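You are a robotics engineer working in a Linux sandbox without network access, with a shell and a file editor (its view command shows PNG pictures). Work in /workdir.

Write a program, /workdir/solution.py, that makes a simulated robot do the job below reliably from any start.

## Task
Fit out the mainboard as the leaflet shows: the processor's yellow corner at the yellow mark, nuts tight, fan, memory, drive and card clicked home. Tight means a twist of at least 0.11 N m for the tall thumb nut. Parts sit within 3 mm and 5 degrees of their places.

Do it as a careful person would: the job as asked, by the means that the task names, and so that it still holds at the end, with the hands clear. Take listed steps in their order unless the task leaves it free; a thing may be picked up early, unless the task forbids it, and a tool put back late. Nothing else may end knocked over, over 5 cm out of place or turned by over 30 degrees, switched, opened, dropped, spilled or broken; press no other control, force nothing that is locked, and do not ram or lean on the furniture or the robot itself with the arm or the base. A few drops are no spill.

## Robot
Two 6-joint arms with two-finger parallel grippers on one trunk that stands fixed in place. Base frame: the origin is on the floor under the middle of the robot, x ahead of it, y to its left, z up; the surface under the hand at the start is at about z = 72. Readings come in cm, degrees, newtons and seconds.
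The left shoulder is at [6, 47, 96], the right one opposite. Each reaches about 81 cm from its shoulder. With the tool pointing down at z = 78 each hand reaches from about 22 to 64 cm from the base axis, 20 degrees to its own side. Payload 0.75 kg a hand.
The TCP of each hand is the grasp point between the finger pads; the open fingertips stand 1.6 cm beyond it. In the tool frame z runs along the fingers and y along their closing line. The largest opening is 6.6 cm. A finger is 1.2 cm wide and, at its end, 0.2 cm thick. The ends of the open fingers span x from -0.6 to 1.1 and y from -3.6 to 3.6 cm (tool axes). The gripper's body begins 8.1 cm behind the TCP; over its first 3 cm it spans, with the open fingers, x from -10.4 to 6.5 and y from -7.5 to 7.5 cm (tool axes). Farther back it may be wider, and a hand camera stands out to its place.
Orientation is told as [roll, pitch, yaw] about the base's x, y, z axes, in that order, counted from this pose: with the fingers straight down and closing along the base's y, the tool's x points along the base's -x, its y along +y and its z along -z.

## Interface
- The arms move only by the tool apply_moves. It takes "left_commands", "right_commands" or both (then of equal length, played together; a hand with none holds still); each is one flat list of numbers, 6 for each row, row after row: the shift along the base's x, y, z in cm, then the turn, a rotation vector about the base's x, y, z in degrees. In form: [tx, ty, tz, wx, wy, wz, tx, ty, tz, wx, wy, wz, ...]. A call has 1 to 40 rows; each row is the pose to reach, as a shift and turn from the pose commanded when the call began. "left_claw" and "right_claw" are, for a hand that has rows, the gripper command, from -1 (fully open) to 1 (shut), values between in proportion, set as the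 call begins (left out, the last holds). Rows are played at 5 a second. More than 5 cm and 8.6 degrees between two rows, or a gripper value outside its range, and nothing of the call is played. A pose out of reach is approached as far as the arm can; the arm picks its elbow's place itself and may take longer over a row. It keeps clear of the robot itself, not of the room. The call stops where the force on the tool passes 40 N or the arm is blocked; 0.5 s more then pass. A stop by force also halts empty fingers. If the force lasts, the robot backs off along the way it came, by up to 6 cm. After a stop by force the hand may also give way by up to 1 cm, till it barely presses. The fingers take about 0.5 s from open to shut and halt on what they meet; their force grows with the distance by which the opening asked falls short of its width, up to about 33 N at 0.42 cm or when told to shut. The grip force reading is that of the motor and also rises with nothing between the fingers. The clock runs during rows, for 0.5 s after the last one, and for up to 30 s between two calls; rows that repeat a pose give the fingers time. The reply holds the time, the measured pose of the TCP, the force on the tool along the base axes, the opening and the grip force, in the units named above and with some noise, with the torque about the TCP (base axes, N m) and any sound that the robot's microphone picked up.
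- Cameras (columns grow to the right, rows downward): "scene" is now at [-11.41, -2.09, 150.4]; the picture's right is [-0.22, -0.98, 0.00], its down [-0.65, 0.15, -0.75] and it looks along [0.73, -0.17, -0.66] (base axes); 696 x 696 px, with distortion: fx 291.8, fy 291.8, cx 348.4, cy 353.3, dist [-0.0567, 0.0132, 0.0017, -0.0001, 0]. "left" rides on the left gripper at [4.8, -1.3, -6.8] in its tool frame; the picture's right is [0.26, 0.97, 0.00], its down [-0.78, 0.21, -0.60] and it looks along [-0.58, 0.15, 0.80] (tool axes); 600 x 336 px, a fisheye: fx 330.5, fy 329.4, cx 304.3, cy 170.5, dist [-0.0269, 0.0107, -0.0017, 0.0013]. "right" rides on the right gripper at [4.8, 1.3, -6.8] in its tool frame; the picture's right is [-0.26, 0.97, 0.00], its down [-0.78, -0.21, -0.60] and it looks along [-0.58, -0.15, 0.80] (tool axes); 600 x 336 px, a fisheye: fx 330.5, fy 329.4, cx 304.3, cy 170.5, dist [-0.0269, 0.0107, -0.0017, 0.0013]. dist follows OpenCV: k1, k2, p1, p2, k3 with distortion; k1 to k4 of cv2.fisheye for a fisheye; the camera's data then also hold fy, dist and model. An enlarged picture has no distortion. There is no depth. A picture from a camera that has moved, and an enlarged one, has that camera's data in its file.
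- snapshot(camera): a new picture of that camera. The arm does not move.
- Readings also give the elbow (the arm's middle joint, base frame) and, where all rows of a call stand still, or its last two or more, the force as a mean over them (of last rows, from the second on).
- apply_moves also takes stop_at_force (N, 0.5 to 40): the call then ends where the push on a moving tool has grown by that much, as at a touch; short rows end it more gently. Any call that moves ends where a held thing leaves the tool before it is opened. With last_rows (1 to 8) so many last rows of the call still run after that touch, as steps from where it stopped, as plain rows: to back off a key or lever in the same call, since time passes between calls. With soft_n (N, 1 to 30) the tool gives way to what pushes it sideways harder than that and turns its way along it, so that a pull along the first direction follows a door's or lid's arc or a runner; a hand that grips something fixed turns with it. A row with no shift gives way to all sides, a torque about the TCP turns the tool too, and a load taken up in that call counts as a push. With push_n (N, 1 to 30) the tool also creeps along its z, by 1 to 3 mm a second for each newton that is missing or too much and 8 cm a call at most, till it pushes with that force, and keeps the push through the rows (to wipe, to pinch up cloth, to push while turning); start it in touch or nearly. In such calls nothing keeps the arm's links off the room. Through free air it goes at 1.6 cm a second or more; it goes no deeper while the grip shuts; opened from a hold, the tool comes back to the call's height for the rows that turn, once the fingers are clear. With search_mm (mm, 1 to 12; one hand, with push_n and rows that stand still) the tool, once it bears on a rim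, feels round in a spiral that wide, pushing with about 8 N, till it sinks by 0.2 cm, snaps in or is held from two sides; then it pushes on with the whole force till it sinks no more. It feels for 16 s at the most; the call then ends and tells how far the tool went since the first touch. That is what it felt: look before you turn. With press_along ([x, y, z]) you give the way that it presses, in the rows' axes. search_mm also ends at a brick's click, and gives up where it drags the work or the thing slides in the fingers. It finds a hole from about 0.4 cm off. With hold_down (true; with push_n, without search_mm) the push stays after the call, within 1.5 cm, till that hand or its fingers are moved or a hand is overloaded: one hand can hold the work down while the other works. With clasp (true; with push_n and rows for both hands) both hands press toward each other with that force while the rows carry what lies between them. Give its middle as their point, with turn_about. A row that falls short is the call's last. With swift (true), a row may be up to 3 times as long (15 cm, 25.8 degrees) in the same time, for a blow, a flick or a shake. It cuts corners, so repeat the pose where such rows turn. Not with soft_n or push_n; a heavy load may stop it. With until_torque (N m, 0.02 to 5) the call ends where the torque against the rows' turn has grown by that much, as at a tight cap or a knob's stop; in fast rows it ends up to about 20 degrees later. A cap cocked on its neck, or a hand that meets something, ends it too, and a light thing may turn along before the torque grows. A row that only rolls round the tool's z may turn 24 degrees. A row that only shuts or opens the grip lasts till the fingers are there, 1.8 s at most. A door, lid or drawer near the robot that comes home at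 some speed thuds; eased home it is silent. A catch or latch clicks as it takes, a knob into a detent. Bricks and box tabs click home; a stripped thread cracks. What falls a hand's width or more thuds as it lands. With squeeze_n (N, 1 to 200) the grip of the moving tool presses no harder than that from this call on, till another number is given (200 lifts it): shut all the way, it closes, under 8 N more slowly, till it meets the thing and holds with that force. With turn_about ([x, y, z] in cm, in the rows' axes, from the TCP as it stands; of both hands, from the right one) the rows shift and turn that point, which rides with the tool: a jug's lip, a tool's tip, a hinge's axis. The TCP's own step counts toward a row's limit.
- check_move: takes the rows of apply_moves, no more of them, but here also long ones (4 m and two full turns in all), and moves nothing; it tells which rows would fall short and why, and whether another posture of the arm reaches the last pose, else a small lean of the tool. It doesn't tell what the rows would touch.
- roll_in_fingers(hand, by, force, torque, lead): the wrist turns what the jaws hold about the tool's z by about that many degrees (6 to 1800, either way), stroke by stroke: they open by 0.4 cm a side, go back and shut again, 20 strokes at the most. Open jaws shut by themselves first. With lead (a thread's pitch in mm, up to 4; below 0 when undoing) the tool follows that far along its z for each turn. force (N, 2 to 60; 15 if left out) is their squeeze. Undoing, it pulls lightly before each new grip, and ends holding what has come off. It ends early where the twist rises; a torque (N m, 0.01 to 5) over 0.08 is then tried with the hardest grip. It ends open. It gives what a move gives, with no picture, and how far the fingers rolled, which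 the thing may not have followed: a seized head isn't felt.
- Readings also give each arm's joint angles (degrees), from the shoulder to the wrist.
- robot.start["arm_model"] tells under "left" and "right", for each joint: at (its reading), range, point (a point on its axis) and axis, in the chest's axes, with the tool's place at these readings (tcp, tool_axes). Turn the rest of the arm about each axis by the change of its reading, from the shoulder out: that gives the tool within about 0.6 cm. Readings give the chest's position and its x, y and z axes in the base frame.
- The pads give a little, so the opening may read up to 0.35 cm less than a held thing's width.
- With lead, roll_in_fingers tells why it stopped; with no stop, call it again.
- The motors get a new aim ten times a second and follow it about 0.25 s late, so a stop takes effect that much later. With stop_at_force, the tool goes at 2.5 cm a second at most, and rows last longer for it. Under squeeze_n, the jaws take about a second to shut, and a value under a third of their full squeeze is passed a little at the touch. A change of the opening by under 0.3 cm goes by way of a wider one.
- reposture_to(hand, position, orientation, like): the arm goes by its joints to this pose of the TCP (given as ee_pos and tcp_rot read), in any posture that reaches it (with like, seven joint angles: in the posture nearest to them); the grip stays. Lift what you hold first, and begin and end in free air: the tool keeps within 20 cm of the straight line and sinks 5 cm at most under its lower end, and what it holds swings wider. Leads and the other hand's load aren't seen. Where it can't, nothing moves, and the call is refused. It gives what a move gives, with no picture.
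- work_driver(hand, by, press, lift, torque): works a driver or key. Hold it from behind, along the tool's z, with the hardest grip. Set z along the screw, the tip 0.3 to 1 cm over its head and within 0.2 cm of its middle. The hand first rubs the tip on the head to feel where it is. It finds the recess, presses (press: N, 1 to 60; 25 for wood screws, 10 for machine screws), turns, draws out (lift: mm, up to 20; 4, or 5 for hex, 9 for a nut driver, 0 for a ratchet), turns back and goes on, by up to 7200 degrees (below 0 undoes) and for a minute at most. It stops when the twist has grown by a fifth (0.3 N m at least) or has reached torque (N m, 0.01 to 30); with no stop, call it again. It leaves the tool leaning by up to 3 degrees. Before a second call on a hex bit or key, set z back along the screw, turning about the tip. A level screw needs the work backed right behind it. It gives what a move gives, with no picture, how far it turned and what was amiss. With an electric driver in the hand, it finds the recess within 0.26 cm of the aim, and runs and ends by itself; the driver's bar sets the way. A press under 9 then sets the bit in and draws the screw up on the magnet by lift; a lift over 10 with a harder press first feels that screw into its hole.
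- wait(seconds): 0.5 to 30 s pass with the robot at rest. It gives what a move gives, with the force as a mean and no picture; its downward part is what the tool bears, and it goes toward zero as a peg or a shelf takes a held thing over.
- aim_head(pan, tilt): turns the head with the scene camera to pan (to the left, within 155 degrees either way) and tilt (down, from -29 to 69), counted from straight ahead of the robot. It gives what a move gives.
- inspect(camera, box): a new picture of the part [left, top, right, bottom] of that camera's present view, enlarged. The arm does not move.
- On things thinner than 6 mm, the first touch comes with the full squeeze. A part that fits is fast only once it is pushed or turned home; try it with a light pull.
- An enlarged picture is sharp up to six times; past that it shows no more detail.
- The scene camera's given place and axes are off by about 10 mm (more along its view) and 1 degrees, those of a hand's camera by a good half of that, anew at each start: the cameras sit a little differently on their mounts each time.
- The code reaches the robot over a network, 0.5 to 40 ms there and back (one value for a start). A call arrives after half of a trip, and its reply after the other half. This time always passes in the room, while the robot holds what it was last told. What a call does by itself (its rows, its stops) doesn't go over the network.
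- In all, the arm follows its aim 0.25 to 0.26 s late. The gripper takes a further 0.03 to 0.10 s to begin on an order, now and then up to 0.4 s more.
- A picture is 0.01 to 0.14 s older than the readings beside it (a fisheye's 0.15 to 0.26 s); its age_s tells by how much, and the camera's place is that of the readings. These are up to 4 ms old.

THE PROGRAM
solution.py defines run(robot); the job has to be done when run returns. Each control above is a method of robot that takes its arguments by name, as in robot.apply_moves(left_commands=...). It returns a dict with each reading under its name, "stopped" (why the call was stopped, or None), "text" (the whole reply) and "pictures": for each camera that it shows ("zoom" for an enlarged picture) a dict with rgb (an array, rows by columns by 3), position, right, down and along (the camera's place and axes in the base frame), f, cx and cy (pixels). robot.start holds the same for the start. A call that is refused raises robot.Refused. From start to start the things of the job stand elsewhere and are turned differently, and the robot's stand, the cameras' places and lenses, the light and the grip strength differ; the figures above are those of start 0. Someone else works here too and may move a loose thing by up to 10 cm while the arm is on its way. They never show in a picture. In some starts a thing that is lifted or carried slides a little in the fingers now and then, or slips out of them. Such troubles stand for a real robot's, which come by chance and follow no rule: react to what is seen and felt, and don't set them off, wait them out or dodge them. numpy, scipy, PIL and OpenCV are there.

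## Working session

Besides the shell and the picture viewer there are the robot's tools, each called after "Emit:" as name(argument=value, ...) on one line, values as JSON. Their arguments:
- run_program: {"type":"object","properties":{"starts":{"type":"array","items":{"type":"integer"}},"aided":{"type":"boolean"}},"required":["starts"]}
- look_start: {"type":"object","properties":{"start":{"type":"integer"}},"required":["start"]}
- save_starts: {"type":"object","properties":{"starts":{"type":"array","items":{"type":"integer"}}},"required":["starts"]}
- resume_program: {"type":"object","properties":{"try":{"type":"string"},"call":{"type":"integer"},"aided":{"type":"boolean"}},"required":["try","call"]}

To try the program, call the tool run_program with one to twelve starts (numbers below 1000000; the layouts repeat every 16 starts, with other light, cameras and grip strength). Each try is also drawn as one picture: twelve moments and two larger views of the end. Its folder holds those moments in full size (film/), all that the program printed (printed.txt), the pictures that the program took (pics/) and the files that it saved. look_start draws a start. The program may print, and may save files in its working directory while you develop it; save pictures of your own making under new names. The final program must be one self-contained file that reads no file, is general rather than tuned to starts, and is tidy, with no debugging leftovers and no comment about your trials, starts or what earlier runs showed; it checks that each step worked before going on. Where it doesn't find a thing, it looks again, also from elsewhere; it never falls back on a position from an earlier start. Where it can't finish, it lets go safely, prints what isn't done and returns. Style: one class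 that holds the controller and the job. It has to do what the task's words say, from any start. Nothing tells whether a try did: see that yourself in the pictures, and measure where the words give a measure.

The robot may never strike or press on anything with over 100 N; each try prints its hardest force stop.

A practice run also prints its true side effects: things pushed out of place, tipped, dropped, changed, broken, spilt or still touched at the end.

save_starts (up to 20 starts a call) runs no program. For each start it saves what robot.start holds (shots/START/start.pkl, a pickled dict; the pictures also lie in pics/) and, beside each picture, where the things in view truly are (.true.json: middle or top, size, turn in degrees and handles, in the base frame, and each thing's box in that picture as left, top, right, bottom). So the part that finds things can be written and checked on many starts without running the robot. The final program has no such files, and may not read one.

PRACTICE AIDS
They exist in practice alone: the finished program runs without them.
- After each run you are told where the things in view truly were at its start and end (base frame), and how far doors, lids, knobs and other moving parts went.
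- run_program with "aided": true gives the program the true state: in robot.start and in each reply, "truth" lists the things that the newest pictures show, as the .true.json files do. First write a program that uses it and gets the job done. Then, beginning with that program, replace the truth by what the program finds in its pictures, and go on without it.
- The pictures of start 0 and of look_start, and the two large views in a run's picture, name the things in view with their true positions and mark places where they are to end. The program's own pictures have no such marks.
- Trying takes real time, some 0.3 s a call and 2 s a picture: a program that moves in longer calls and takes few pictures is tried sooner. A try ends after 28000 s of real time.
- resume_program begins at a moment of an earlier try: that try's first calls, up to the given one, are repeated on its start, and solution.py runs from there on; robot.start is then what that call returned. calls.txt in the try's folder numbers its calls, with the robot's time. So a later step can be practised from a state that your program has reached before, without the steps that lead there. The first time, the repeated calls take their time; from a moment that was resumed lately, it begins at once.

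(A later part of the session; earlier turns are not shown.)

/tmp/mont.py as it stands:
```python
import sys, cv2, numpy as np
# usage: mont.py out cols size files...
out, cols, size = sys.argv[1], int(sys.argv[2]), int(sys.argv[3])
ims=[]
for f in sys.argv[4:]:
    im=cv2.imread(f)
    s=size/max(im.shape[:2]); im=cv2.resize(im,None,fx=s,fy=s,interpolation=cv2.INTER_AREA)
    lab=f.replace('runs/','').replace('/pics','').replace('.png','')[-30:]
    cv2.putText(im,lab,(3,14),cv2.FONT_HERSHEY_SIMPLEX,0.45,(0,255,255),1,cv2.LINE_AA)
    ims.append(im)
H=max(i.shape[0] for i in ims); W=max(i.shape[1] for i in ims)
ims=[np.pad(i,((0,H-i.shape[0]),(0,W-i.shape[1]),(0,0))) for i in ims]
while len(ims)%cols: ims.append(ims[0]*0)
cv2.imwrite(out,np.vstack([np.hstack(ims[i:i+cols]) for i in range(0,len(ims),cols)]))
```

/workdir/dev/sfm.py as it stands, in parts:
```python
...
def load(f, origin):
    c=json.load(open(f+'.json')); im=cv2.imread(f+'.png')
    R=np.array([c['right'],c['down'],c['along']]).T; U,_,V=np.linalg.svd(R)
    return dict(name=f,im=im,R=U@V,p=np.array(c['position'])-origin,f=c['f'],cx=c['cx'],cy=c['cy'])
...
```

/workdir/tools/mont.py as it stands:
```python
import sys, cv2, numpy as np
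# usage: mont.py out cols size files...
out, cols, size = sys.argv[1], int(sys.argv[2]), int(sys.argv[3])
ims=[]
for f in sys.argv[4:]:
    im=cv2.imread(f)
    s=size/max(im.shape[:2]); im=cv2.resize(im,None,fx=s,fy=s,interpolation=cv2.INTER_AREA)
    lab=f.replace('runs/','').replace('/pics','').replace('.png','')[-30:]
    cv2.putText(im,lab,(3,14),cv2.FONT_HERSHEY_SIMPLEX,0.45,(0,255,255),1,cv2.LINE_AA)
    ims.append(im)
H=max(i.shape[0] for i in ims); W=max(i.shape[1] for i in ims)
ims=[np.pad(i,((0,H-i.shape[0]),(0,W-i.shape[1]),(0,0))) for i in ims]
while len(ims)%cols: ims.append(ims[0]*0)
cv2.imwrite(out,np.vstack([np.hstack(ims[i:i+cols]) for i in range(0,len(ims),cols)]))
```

```bash
cd /workdir; d=runs/031_start3; grep -v "    follow" $d/log.txt | cut -c1-200 | head -130
```

```text
[107 220s] checkpoint nut
[107 220s] PLAN nut left 0.9 pitch 10 0 skew 0.0 True False
[109 226s] learn 0.74 1491 [-0.21 -0.14  0.07 -0.12 -0.13 -0.25]
[109 226s] sight nut True [(0.69, 0.16), (0.69, 0.16)] 215 [ 0.01  0.03 -0.22  0.02  0.66 -0.4 ]
[111 229s] sight nut False [(0.6, 0.07), (0.59, 0.07)] 341 [-0.02  0.01  0.23  0.16 -0.5   0.73]
[112 232s] at grasp [ 0.07  0.09 -0.03  0.12 -0.15  0.12]
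[113 233s] gap 1.47 23.3
[115 235s] sight nut False [(0.54, 0.03), (0.54, 0.04)] 336 [-0.05  0.06 -0.01  0.65  0.2   1.26]
[117 239s] learn 0.75 1910 [ 0.02 -0.01  0.03 -0.2   0.35  0.11]
[117 239s] sight nut True [(0.52, 0.03), (0.52, 0.03)] 321 [-0.    0.02 -0.01 -0.02 -0.13 -0.07]
[119 242s] learn 0.52 1113 [-0.09  0.02  0.03  0.24  0.13 -0.13]
[119 242s] sight nut True [(0.49, 0.01), (0.49, 0.01)] 334 [ 0.   -0.01  0.   -0.05  0.01  0.17]
[119 242s] settled [-0.15  0.02  0.14  0.17  0.44 -0.1 ]
[119 242s] checkpoint lined
[120 245s] down 1 [ 0.04  0.    0.09  0.13 -0.18  0.35] [0.6, -1.5, 7.1]
[122 246s] learn 0.58 1578 [ 0.02 -0.04  0.05 -0.43  0.08  0.1 ]
[122 246s] sight nut True [(0.49, 0.03), (0.49, 0.03)] 323 [ 0.04  0.01 -0.01  0.09 -0.74  0.01]
[122 246s] sits [-0.01  0.01 -0.09  0.35 -0.59 -0.41]
[126 251s] learn 0.51 1396 [-0.01  0.04  0.    0.15  0.02 -0.05]
[126 251s] sight nut True [(0.46, 0.03), (0.46, 0.04)] 342 [ 0.01 -0.   -0.08 -0.16  0.    0.36]
[126 251s] sits [-0.02  0.01 -0.18  0.2  -0.58 -0.06]
[126 251s] checkpoint screw
[126 251s] stance left 5 0.35397344616446663
[128 255s] learn 0.61 2538 [ 0.01 -0.   -0.03  0.37  0.4   0.15]
[137 271s] stroke 168 0.15 0.5 -0.033 [-0.1   0.04 -0.04] 1.47 22.9 ([45.9, 2.3, 78.8], -108.0)
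[140 278s] stroke 168 0.03 0.1 -0.045 [-0.09  0.03  0.06] 1.51 23.5 ([45.9, 2.3, 78.7], -79.0)
[143 285s] stroke 168 0.03 0.1 -0.071 [-0.07  0.02  0.1 ] 1.47 23.2 ([45.9, 2.3, 78.6], -48.0)
[147 293s] stroke 168 0.15 0.5 0.005 [-0.01 -0.03  0.01] 1.52 23.4 ([45.9, 2.3, 78.6], -19.0)
[150 300s] stroke 168 0.15 0.5 -0.061 [-0.06  0.03  0.16] 1.48 23.2 ([45.9, 2.3, 78.5], 11.0)
[153 304s] stroke 35 0.21 0.7 -0.014 [-0.04  0.05  0.18] 1.45 23.1 ([45.9, 2.3, 78.5], -61.0)
[157 309s] stroke 35 0.03 0.1 -0.047 [-0.06  0.03  0.08] 1.47 23.0 ([45.9, 2.3, 78.5], -127.0)
[160 312s] stroke 35 0.09 0.3 -0.039 [-0.05  0.07  0.07] 1.5 23.3 ([45.9, 2.3, 78.5], 161.0)
[165 319s] stroke 35 0.27 0.9 -0.02 [-0.02 -0.02 -0.02] 1.48 23.2 ([45.9, 2.3, 78.5], 89.0)
[168 322s] learn 0.74 2297 [ 0.06  0.08 -0.01  0.12 -0.9  -0.01]
[168 322s] sight nut True [(0.52, 0.02), (0.35, 0.02)] 398 [ 0.   -0.    0.12  0.29  1.14  0.85]
[168 322s] sits [ 0.   -0.    0.12  0.29  1.14  0.85]
[168 322s] twists [0.15 0.21 0.09 0.27]
[168 322s] checkpoint nut
[168 322s] PLAN nut left 2.4 pitch 25 0 skew 0.0 True False
[170 328s] sight nut False [(0.66, 0.25), (0.63, 0.23)] 185 [-0.02  0.06 -0.34  0.92 -0.41  0.01]
[172 331s] sight nut False [(0.5, 0.14), (0.5, 0.13)] 225 [ 0.08  0.22  0.22  3.13 -1.23 -0.27]
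[173 333s] at grasp [ 0.1  -0.03  0.01 -0.1  -0.11  0.01]
[174 334s] gap 1.51 23.4
[176 336s] sight nut False [(0.52, 0.05), (0.53, 0.05)] 278 [-0.13  0.05  0.17  0.35  2.05  1.03]
[178 342s] learn 0.7 4723 [-0.03  0.06 -0.03 -0.    0.35  0.15]
[178 342s] sight nut True [(0.62, 0.04), (0.63, 0.04)] 278 [-0.02 -0.    0.03 -0.34  0.23 -0.02]
[180 345s] learn 0.65 2020 [ 0.02 -0.04  0.04 -0.16  0.02  0.05]
[180 345s] sight nut True [(0.59, 0.03), (0.58, 0.03)] 283 [ 0.    0.03  0.01  0.47 -0.05  0.13]
[180 345s] settled [ 0.01  0.05 -0.31 -0.36  0.13  0.08]
[180 345s] checkpoint lined
[181 348s] down 1 [ 0.07  0.1   0.12  0.3  -0.07 -0.05] [1.7, -2.5, 9.0]
[183 350s] learn 0.69 3571 [-0.02  0.01 -0.03  0.23  0.03 -0.01]
[183 350s] sight nut True [(0.61, 0.04), (0.61, 0.04)] 269 [-0.02  0.09  0.    0.95  0.14  0.51]
[183 350s] sits [-0.06  0.02 -0.05  0.5   0.25  0.47]
[187 355s] learn 0.63 936 [-0.01  0.03 -0.09 -0.16 -0.01  0.02]
[187 355s] sight nut True [(0.46, 0.02), (0.35, 0.01)] 281 [ 0.09 -0.01 -0.1   0.6  -0.79  2.1 ]
[187 355s] sits [ 0.    0.02 -0.15  1.2  -0.43  2.53]
[187 355s] checkpoint screw
[187 355s] stance right 5 0.35397344616446663
[190 368s] learn 0.78 5387 [ 0.01 -0.01  0.06 -0.14  0.06  0.19]
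[194 375s] stroke 168 0.24 0.8 -0.025 [0.03 0.04 0.05] 1.51 23.0 ([45.9, -5.5, 78.8], -107.0)
[197 381s] stroke 168 0.18 0.6 -0.046 [0.03 0.03 0.16] 1.5 22.7 ([45.9, -5.5, 78.7], -78.0)
[201 390s] stroke 168 0.21 0.7 -0.037 [0.05 0.08 0.06] 1.48 22.8 ([45.9, -5.5, 78.6], -48.0)
[204 396s] stroke 168 0.18 0.6 -0.007 [0.03 0.08 0.19] 1.46 23.1 ([45.9, -5.5, 78.6], -18.0)
[208 405s] stroke 168 0.15 0.5 -0.013 [ 0.04  0.07 -0.05] 1.5 23.3 ([45.9, -5.5, 78.5], 11.0)
[211 410s] stroke 35 0.18 0.6 -0.01 [-0.19  0.   -0.08] 1.49 23.4 ([45.9, -5.5, 78.5], -61.0)
[214 413s] stroke 35 0.18 0.6 0.003 [-0.03  0.03  0.05] 1.5 23.6 ([45.9, -5.5, 78.5], -126.0)
[217 416s] stroke 35 0.18 0.6 -0.016 [-0.06 -0.01  0.06] 1.5 23.2 ([45.9, -5.5, 78.5], 166.0)
[220 420s] learn 0.81 2012 [-0.03  0.03  0.02  0.17  0.42  0.05]
[220 420s] sight nut True [(0.63, 0.12), (0.62, 0.11)] 382 [ 0.02  0.01 -0.03 -0.07 -0.08 -0.02]
[220 420s] sits [ 0.02  0.01 -0.03 -0.07 -0.08 -0.02]
[220 420s] twists [0.15 0.18 0.18 0.18]
[220 420s] checkpoint nut
[220 420s] PLAN nut left 0.7 pitch 5 0 skew 0.0 True False
[223 432s] sight nut False [(0.56, 0.04), (0.57, 0.04)] 235 [ 0.03 -0.07 -0.19  0.76  0.6   0.01]
[225 435s] sight nut False [(0.6, 0.04), (0.53, 0.04)] 362 [ 0.01  0.01  0.26 -0.13 -0.45  0.75]
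[226 437s] at grasp [-0.1   0.02  0.12 -0.03  0.06  0.01]
[227 438s] gap 1.46 22.9
[229 440s] sight nut False [(0.4, 0.02), (0.29, 0.02)] 367 [-0.04  0.02  0.08 -0.74  1.03 -0.24]
[231 447s] learn 0.78 3592 [ 0.03  0.02  0.02  0.07 -0.32 -0.01]
[231 447s] sight nut True [(0.48, 0.01), (0.48, 0.01)] 344 [-0.01  0.03 -0.03 -0.03  0.1   0.02]
[233 450s] learn 0.76 2149 [-0.   -0.03  0.09 -0.53  0.    0.07]
[233 450s] sight nut True [(0.43, 0.01), (0.43, 0.01)] 365 [ 0.   -0.01  0.02 -0.04 -0.02  0.17]
[233 450s] settled [ 0.06  0.04  0.04 -0.47  0.1  -0.07]
[233 450s] checkpoint lined
[234 453s] down 1 [-0.01  0.03  0.07 -0.14 -0.01 -0.05] [-1.1, -0.6, 5.6]
[236 454s] learn 0.78 2663 [ 0.01 -0.03 -0.03  0.07 -0.05  0.01]
[236 454s] sight nut True [(0.44, 0.01), (0.44, 0.01)] 341 [ 0.   -0.02 -0.02  0.15 -0.01  0.  ]
[236 454s] sits [ 0.   -0.02 -0.04  0.12  0.08  0.01]
[240 460s] learn 0.7 1970 [ 0.13 -0.05  0.04 -0.06 -0.44  0.02]
[240 460s] sight nut True [(0.46, 0.02), (0.44, 0.02)] 362 [-0.03  0.04 -0.18  0.03 -0.05  0.73]
[240 460s] sits [ 0.02 -0.02 -0.15  0.1  -0.01  0.74]
[240 460s] checkpoint screw
[240 460s] stance left 0 0.3500000000000001
[242 462s] learn 0.77 3583 [-0.08 -0.07  0.1  -0.02  0.27  0.06]
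[248 473s] stroke 168 0.06 0.2 -0.044 [ 0.09 -0.01  0.04] 1.48 23.1 ([39.9, 2.3, 78.8], -21.0)
[251 480s] stroke 168 0.18 0.6 -0.023 [0.05 0.03 0.07] 1.48 24.0 ([39.9, 2.3, 78.7], 8.0)
[254 486s] stroke 168 0.21 0.7 -0.066 [0.07 0.01 0.15] 1.47 23.5 ([39.9, 2.3, 78.6], 38.0)
[257 493s] stroke 168 0.18 0.6 -0.049 [ 0.11 -0.01  0.15] 1.49 23.3 ([39.9, 2.3, 78.6], 69.0)
[261 502s] stroke 168 0.15 0.5 -0.025 [0.01 0.06 0.03] 1.48 23.2 ([39.9, 2.3, 78.5], 98.0)
[264 506s] stroke 35 0.15 0.5 0.016 [0.05 0.05 0.11] 1.49 22.7 ([39.9, 2.3, 78.5], 27.0)
[267 509s] stroke 35 0.06 0.2 0.007 [0.03 0.1  0.09] 1.48 22.8 ([39.9, 2.3, 78.5], -40.0)
[270 512s] stroke 35 0.09 0.3 0.02 [ 0.04 -0.03  0.18] 1.51 23.0 ([39.9, 2.3, 78.5], -111.0)
[273 515s] stroke 35 0.24 0.8 0.038 [0.02 0.15 0.09] 1.48 23.1 ([39.9, 2.3, 78.5], 179.0)
[276 518s] learn 0.79 1294 [-0.05  0.09 -0.04  0.66  0.46 -0.01]
[276 518s] sight nut True [(0.59, 0.07), (0.59, 0.07)] 387 [ 0.01 -0.02 -0.02 -0.2  -0.05 -0.8 ]
[276 518s] sits [ 0.01 -0.02 -0.02 -0.2  -0.05 -0.8 ]
[276 518s] twists [0.15 0.15 0.09 0.24]
[276 518s] checkpoint nut
[276 518s] PLAN nut left 1.4 pitch 15 0 skew 0.0 True False
[278 523s] sight nut False [(0.76, 0.2), (0.76, 0.27)] 177 [ 0.5   0.02 -0.42  1.71 -6.61 -1.18]
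[278 523s] PLAN nut left 1.5 pitch 15 0 skew 0.0 True False
[280 525s] sight nut False [(0.71, 0.19), (0.7, 0.19)] 228 [-0.48 -0.09  0.23 -1.46  7.34  0.83]
[280 525s] PLAN nut left 1.4 pitch 15 0 skew 0.0 True False
[282 528s] sight nut False [(0.61, 0.07), (0.61, 0.08)] 228 [ 0.04  0.08 -0.13  0.06  0.34 -0.35]
[286 534s] sight nut False [(0.61, 0.05), (0.61, 0.05)] 314 [-0.03  0.02  0.28 -0.12 -0.73  0.01]
[289 540s] at grasp [ 0.06 -0.01  0.11  0.14 -0.16  0.25]
[290 541s] gap 1.51 23.4
[292 543s] sight nut False [(0.55, 0.02), (0.54, 0.02)] 321 [ 0.01 -0.02  0.03 -1.13  0.16 -0.03]
[294 549s] learn 0.71 3749 [ 0.02  0.07  0.05  0.34 -0.31  0.08]
[294 549s] sight nut True [(0.5, 0.01), (0.49, 0.01)] 315 [-0.01  0.01  0.02 -0.01  0.16  0.02]
[296 552s] learn 0.7 1241 [ 0.01  0.01 -0.    0.06 -0.06 -0.16]
[296 552s] sight nut True [(0.46, 0.01), (0.46, 0.01)] 325 [ 0.    0.    0.01  0.02 -0.   -0.07]
[296 552s] settled [-0.07 -0.02 -0.01  0.12  0.15 -0.08]
[296 552s] checkpoint lined
[297 555s] down 1 [ 0.03 -0.03  0.08  0.04  0.03  0.47] [-2.4, 5.5, 3.8]
[299 556s] learn 0.72 2697 [-0.03  0.03  0.01 -0.04  0.01  0.16]
[299 556s] sight nut True [(0.52, 0.02), (0.53, 0.02)] 314 [ 0.   -0.02 -0.03 -0.24 -0.01 -0.07]
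[299 556s] sits [-0.    0.01 -0.11 -0.04 -0.04 -0.68]
[303 562s] learn 0.68 953 [-0.11  0.    0.09 -0.26 -0.18 -0.36]
```

```bash
cd /workdir; d=runs/031_start3; grep -v "    follow" $d/log.txt | cut -c1-200 | tail -n +131 | grep -v "checkpoint lined"
```

```text
[303 562s] sight nut True [(0.7, 0.06), (0.6, 0.05)] 323 [ 0.09 -0.01 -0.03  0.47  0.23  0.03]
[303 562s] sits [ 0.08 -0.   -0.14  0.41  0.18 -0.64]
[303 562s] checkpoint screw
[303 562s] stance right 0 0.3499999999999992
[306 575s] learn 0.82 3186 [-0.06  0.01 -0.04  0.2   0.02 -0.05]
[310 582s] stroke 168 0.15 0.5 -0.051 [0.05 0.07 0.01] 1.47 23.2 ([39.9, -5.5, 78.8], 76.0)
[313 588s] stroke 168 0.15 0.5 -0.021 [0.03 0.03 0.14] 1.5 23.0 ([39.9, -5.5, 78.7], 105.0)
[316 595s] stroke 168 0.18 0.6 -0.065 [0.04 0.03 0.2 ] 1.47 22.3 ([39.9, -5.5, 78.6], 136.0)
[320 604s] stroke 168 0.18 0.6 -0.05 [0.03 0.08 0.11] 1.47 23.2 ([39.9, -5.5, 78.6], 167.0)
[323 610s] stroke 168 0.21 0.7 -0.09 [0.02 0.   0.18] 1.47 23.1 ([39.9, -5.5, 78.5], -162.0)
[331 625s] stroke 35 0.18 0.6 0.037 [-0.05  0.02  0.13] 1.47 22.6 ([39.9, -5.5, 78.5], 127.0)
[334 628s] stroke 35 0.24 0.8 -0.015 [-0.04  0.01  0.1 ] 1.5 22.5 ([39.9, -5.5, 78.5], 59.0)
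[337 631s] stroke 35 0.18 0.6 0.016 [-0.02  0.02  0.12] 1.49 22.6 ([39.9, -5.5, 78.5], -10.0)
[340 634s] learn 0.78 2119 [-0.09 -0.05 -0.17 -0.26 -0.01 -0.04]
[340 634s] sight nut True [(0.67, 0.08), (0.35, 0.03)] 374 [ 0.06  0.04  0.15  0.32  0.32 -0.62]
[340 634s] sits [ 0.06  0.04  0.15  0.32  0.32 -0.62]
[340 634s] twists [0.21 0.18 0.24 0.18]
[340 634s] checkpoint fan
[340 634s] PLAN fan left 1.4 pitch 10 0 skew 0.0 True False
[343 645s] sight fan False [(0.88, 0.34), (0.88, 0.34)] 736 [-0.03 -0.08 -0.1   1.47  0.72 -0.21]
[345 648s] sight fan False [(0.87, 0.32), (0.87, 0.34)] 1106 [ 0.02  0.04  0.06 -1.21 -0.3  -0.02]
[346 651s] at grasp [-0.08  0.02  0.23 -0.08 -0.06  0.31]
[347 652s] gap 4.92 22.4
[349 654s] sight fan False [(0.78, 0.22), (0.78, 0.23)] 1152 [-0.02 -0.08  0.   -0.38 -0.07  0.04]
[351 658s] learn 0.75 3516 [ 0.07 -0.01 -0.04  0.29  0.09  0.06]
[351 658s] sight fan True [(0.82, 0.13), (0.82, 0.13)] 1133 [ 0.    0.   -0.    0.02 -0.06 -0.03]
[353 662s] learn 0.76 3446 [-0.03  0.02 -0.01  0.12  0.07 -0.04]
[353 662s] sight fan True [(0.81, 0.14), (0.81, 0.14)] 1153 [-0.    0.01 -0.    0.14  0.06 -0.  ]
[353 662s] settled [ 0.1  -0.01 -0.1  -0.03  0.01  0.02]
[354 665s] apply_moves ['heard: snap']
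[354 665s] down 1 [ 0.01 -0.05 -0.02  0.12 -0.07  0.1 ] [-1.1, 0.1, 5.0]
[358 669s] learn 0.7 3339 [ 0.01  0.    0.   -0.07 -0.12  0.03]
[358 669s] sight fan True [(0.82, 0.12), (0.87, 0.12)] 1135 [ 0.03  0.   -0.02  0.62  0.22 -0.01]
[358 669s] sits [ 0.04  0.06  0.01  0.45  0.28 -0.08]
[358 669s] checkpoint stick
[358 669s] PLAN stick right 0.5 pitch 5 0 skew 0.0 True False
[361 680s] learn 0.74 1070 [ 0.06  0.01  0.27  0.43  0.03 -0.05]
[361 680s] sight stick True [(0.79, 0.4), (0.81, 0.41)] 754 [-0.13  0.06 -0.03 -0.4  -2.12 -0.25]
[363 684s] sight stick False [(0.81, 0.36), (0.81, 0.36)] 1042 [0.03 0.02 0.01 0.13 0.28 0.49]
[364 686s] at grasp [ 0.03 -0.11  0.03 -0.11  0.18 -0.  ]
[365 687s] gap 0.61 23.4
[367 690s] learn 0.87 1520 [-0.15  0.18 -0.07 -0.04  0.06  0.12]
[367 690s] sight stick True [(0.77, 0.34), (0.77, 0.34)] 938 [ 0.01  0.01 -0.04  0.09 -0.42  0.02]
[369 696s] learn 0.75 3066 [-0.03  0.12 -0.01  0.02 -0.15 -0.15]
[369 696s] sight stick True [(0.72, 0.13), (0.72, 0.13)] 951 [-0.   -0.01 -0.   -0.31 -0.04 -0.02]
[371 699s] learn 0.77 3006 [ 0.   -0.06  0.01 -0.04  0.03  0.  ]
[371 699s] sight stick True [(0.71, 0.1), (0.71, 0.1)] 949 [-0.   -0.   -0.   -0.03  0.01 -0.04]
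[371 699s] settled [ 0.09 -0.08  0.01 -0.2   0.02  0.06]
[372 702s] down 1 [-0.11 -0.04 -0.11 -0.39  0.1  -0.  ] [-0.4, -0.6, 7.2]
[373 704s] apply_moves ['heard: snap']
[373 704s] down 8 [ 0.08 -0.03 -0.05 -0.02 -0.09 -0.01] [-1.3, -0.5, 14.0]
[377 709s] learn 0.8 3615 [ 0.05  0.1   0.03  0.41  0.09 -0.1 ]
[377 709s] sight stick True [(0.78, 0.19), (0.76, 0.19)] 844 [-0.02  0.22  0.03  4.04  0.07  0.05]
[377 709s] sits [0.01 0.3  0.06 4.4  0.09 0.18]
[377 709s] checkpoint stick
[377 709s] PLAN stick right 0.7 pitch 5 0 skew 0.0 True False
[379 714s] sight stick False [(0.84, 0.45), (0.84, 0.46)] 520 [-0.06 -0.01 -0.08  0.79 -0.98  0.24]
[381 717s] sight stick False [(0.83, 0.38), (0.83, 0.38)] 1038 [ 0.04 -0.04  0.11 -0.79 -0.79 -0.09]
[382 720s] at grasp [ 0.04  0.02  0.05  0.19 -0.1   0.31]
[383 721s] gap 0.58 23.2
[385 723s] sight stick False [(0.79, 0.32), (0.79, 0.32)] 938 [ 0.02  0.02  0.    0.04 -0.63 -0.02]
[387 729s] learn 0.8 1846 [-0.07  0.02 -0.03 -0.01  0.11  0.02]
[387 729s] sight stick True [(0.67, 0.14), (0.67, 0.15)] 936 [-0.01  0.04 -0.01  0.66  0.05 -0.08]
[389 732s] learn 0.76 1890 [ 0.06  0.03  0.1   0.24 -0.   -0.07]
[389 732s] sight stick True [(0.69, 0.18), (0.69, 0.18)] 934 [-0.   -0.    0.   -0.05  0.02  0.  ]
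[389 732s] settled [ 0.13  0.07  0.16  0.47 -0.03 -0.05]
[390 736s] apply_moves ['heard: snap']
[390 736s] down 1 [ 0.   -0.07  0.   -0.13 -0.16 -0.1 ] [3.3, 3.5, 9.5]
[394 741s] learn 0.69 2391 [ 0.03  0.03  0.01  0.12 -0.13 -0.09]
[394 741s] sight stick True [(0.77, 0.32), (0.78, 0.32)] 853 [ 0.01  0.02  0.04  1.39 -0.19 -0.05]
[394 741s] sits [-0.    0.1   0.03  1.55 -0.05  0.07]
[394 741s] checkpoint drive
[394 741s] PLAN drive right 0.6 pitch 0 0 skew 0.0 True False
[396 748s] sight drive False [(0.84, 0.44), (0.85, 0.43)] 187 [ 0.27 -0.01 -0.29 -0.22  0.35 -1.7 ]
[398 750s] sight drive False [(0.65, 0.3), (0.63, 0.24)] 420 [-0.06 -0.08  0.17 -0.66 -0.31  0.41]
[399 753s] at grasp [-0.14 -0.07 -0.06  0.02  0.21  0.14]
[400 754s] gap 0.72 23.0
[402 756s] sight drive False [(0.65, 0.11), (0.65, 0.11)] 383 [-0.05 -0.02 -0.03  0.32  1.05 -0.82]
[404 761s] learn 0.83 3467 [ 0.01  0.12  0.11  0.1  -0.32  0.13]
[404 761s] sight drive True [(0.51, 0.04), (0.5, 0.03)] 309 [ 0.01  0.01 -0.06  0.62 -1.1   1.98]
[406 764s] learn 0.77 2898 [-0.01 -0.02 -0.02 -0.05 -0.09 -0.04]
[406 764s] sight drive True [(0.53, 0.05), (0.53, 0.05)] 329 [ 0.01 -0.01  0.04  0.04 -0.24 -0.09]
[406 764s] settled [ 0.11  0.15  0.13  0.15  0.03 -0.05]
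[407 768s] down 1 [-0.03 -0.09  0.04 -0.08 -0.01  0.09] [-4.7, -6.8, 4.5]
[408 769s] down 8 [-0.    0.01  0.02 -0.01  0.01 -0.1 ] [1.6, 1.8, 4.7]
[409 772s] apply_moves ['heard: snap']
[409 772s] down 15 [ 0.03  0.06  0.08 -0.04 -0.18 -0.09] [2.4, 2.2, 13.6]
[413 777s] learn 0.77 2355 [ 0.03 -0.03  0.04  0.1  -0.01 -0.08]
[413 777s] sight drive True [(0.65, 0.24), (0.65, 0.24)] 463 [-0.    0.02 -0.03  0.04  0.1  -1.13]
[413 777s] sits [-0.01  0.05 -0.18  0.2   0.26 -1.13]
[413 777s] checkpoint card
[413 777s] PLAN card right 0.5 pitch 0 0 skew 0.0 True False
[415 785s] sight card False [(0.86, 0.36), (0.87, 0.37)] 680 [ 0.16 -0.36 -0.34  0.34 -1.93 -0.  ]
[417 788s] sight card False [(0.72, 0.24), (0.71, 0.13)] 900 [ 0.07  0.11  0.21  0.53 -0.34 -0.  ]
[420 795s] at grasp [ 0.01  0.04  0.06  0.16 -0.13 -0.2 ]
[421 796s] gap 1.53 22.6
[423 798s] sight card False [(0.74, 0.1), (0.74, 0.1)] 1087 [ 0.01 -0.06  0.03 -0.66 -0.44 -0.2 ]
[425 804s] learn 0.82 1379 [ 0.03  0.07 -0.02  0.03 -0.39  0.08]
[425 804s] sight card True [(0.77, 0.12), (0.77, 0.12)] 1110 [ 0.02 -0.21 -0.19 -1.44 -0.68  0.36]
[427 807s] learn 0.77 1115 [-0.01 -0.02  0.04 -0.22  0.04  0.03]
[427 807s] sight card True [(0.7, 0.13), (0.73, 0.16)] 1092 [-0.03  0.41  0.24  0.44  0.84 -0.2 ]
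[427 807s] settled [ 0.04 -0.45 -0.19 -0.64 -0.54  0.13]
[428 811s] down 1 [-0.01  0.11 -0.18  0.05 -0.16  0.15] [0.1, -1.4, 3.3]
[429 812s] apply_moves ['heard: snap']
[429 812s] down 8 [ 0.08 -0.07  0.03 -0.04  0.02 -0.1 ] [-0.3, 0.5, 10.8]
[433 818s] learn 0.85 2634 [ 0.04  0.06  0.09  0.06 -0.35  0.1 ]
[433 818s] sight card True [(0.67, 0.21), (0.67, 0.22)] 915 [ 0.19 -0.6  -0.48 -1.32 -2.25  0.25]
[433 818s] sits [ 0.11 -0.63 -0.52 -1.33 -2.11  0.22]
```

View /workdir/runs/031_start3/film.png

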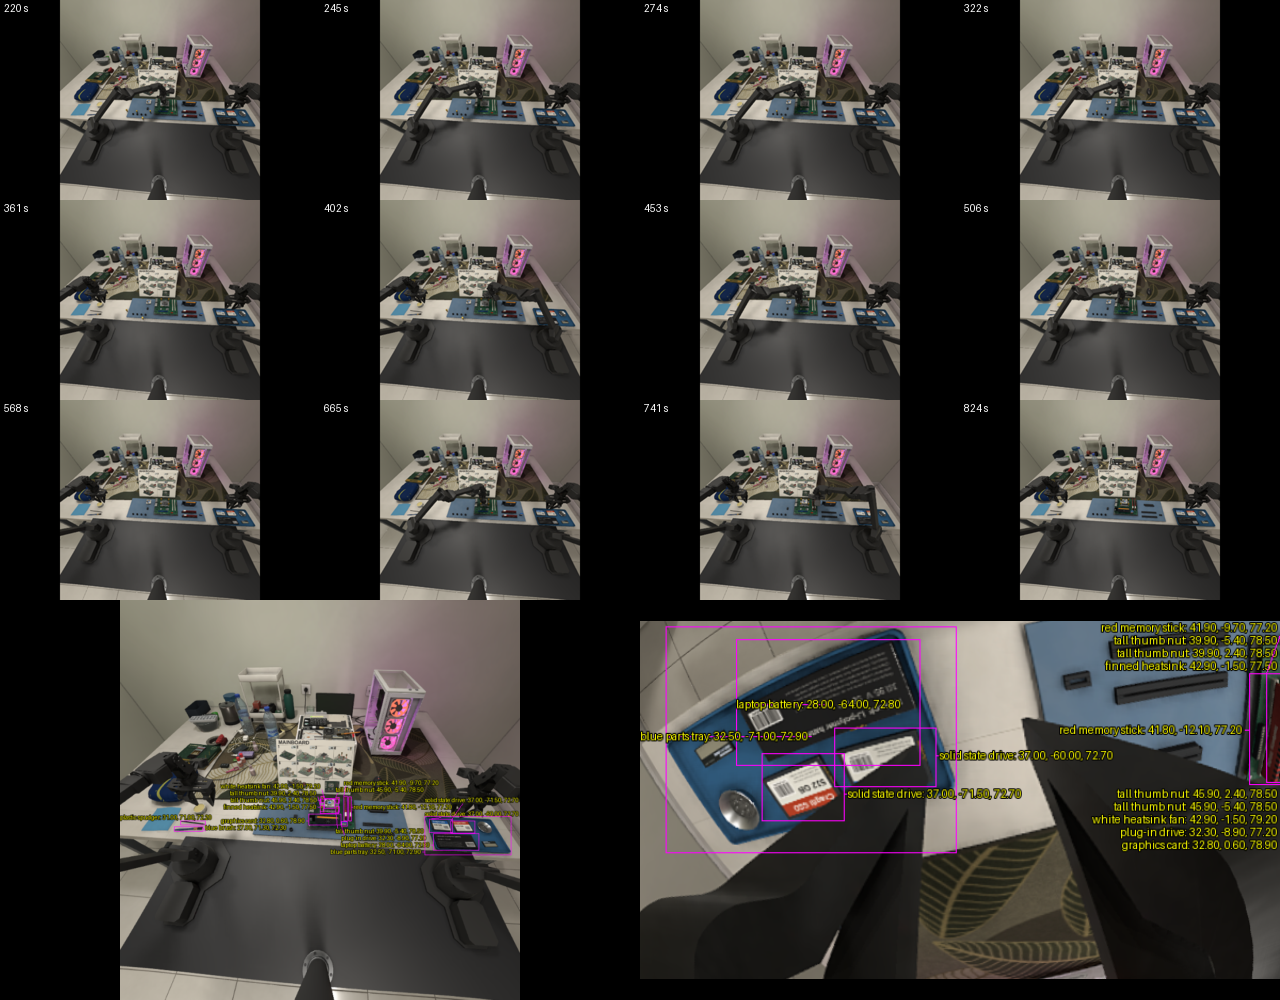

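```bash
cd /workdir; d=runs/031_start3; python tools/mont.py view/m.png 3 620 $d/ov_0415.jpg $d/ov_0417.jpg $d/ov_0423.jpg $d/ov_0425.jpg $d/ov_0427.jpg $d/ov_0433.jpg;  python tools/mont.py view/m2.png 3 620 $d/ov_0363.jpg $d/ov_0371.jpg $d/ov_0377.jpg $d/ov_0398.jpg $d/ov_0406.jpg $d/ov_0413.jpg; python - <<'E'
import pickle
L=pickle.load(open('/workdir/runs/031_start3/log.pkl','rb'))
print([t for t in L[55][2]['truth'] if 'nut' in t['name']][:2]); print(L[55][2].keys())
E
```

```text
[{'name': 'tall thumb nut', 'centre': [45.9, 2.3, 78.5], 'size': [1.6, 1.6, 3.8], 'yaw': 161.0, 'tilt': 0, 'foot_top_z': [76.6, 80.4]}, {'name': 'tall thumb nut', 'centre': [25.2, 19.0, 73.9], 'size': [1.6, 1.6, 3.8], 'yaw': 167.0, 'tilt': 0, 'foot_top_z': [72.0, 75.8]}]
dict_keys(['stopped', 'text', 'time_s', 'left_ee_pos', 'left_tcp_rot', 'left_force', 'left_wrist_torque', 'left_finger_gap', 'left_grip_force', 'left_joint angles', 'left_elbow', 'right_ee_pos', 'right_tcp_rot', 'right_force', 'right_wrist_torque', 'right_finger_gap', 'right_grip_force', 'right_joint angles', 'right_elbow', "left joints allow a turn about the tool's z of", 'chest position', 'chest axes', 'head pan, tilt', 'truth'])
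```

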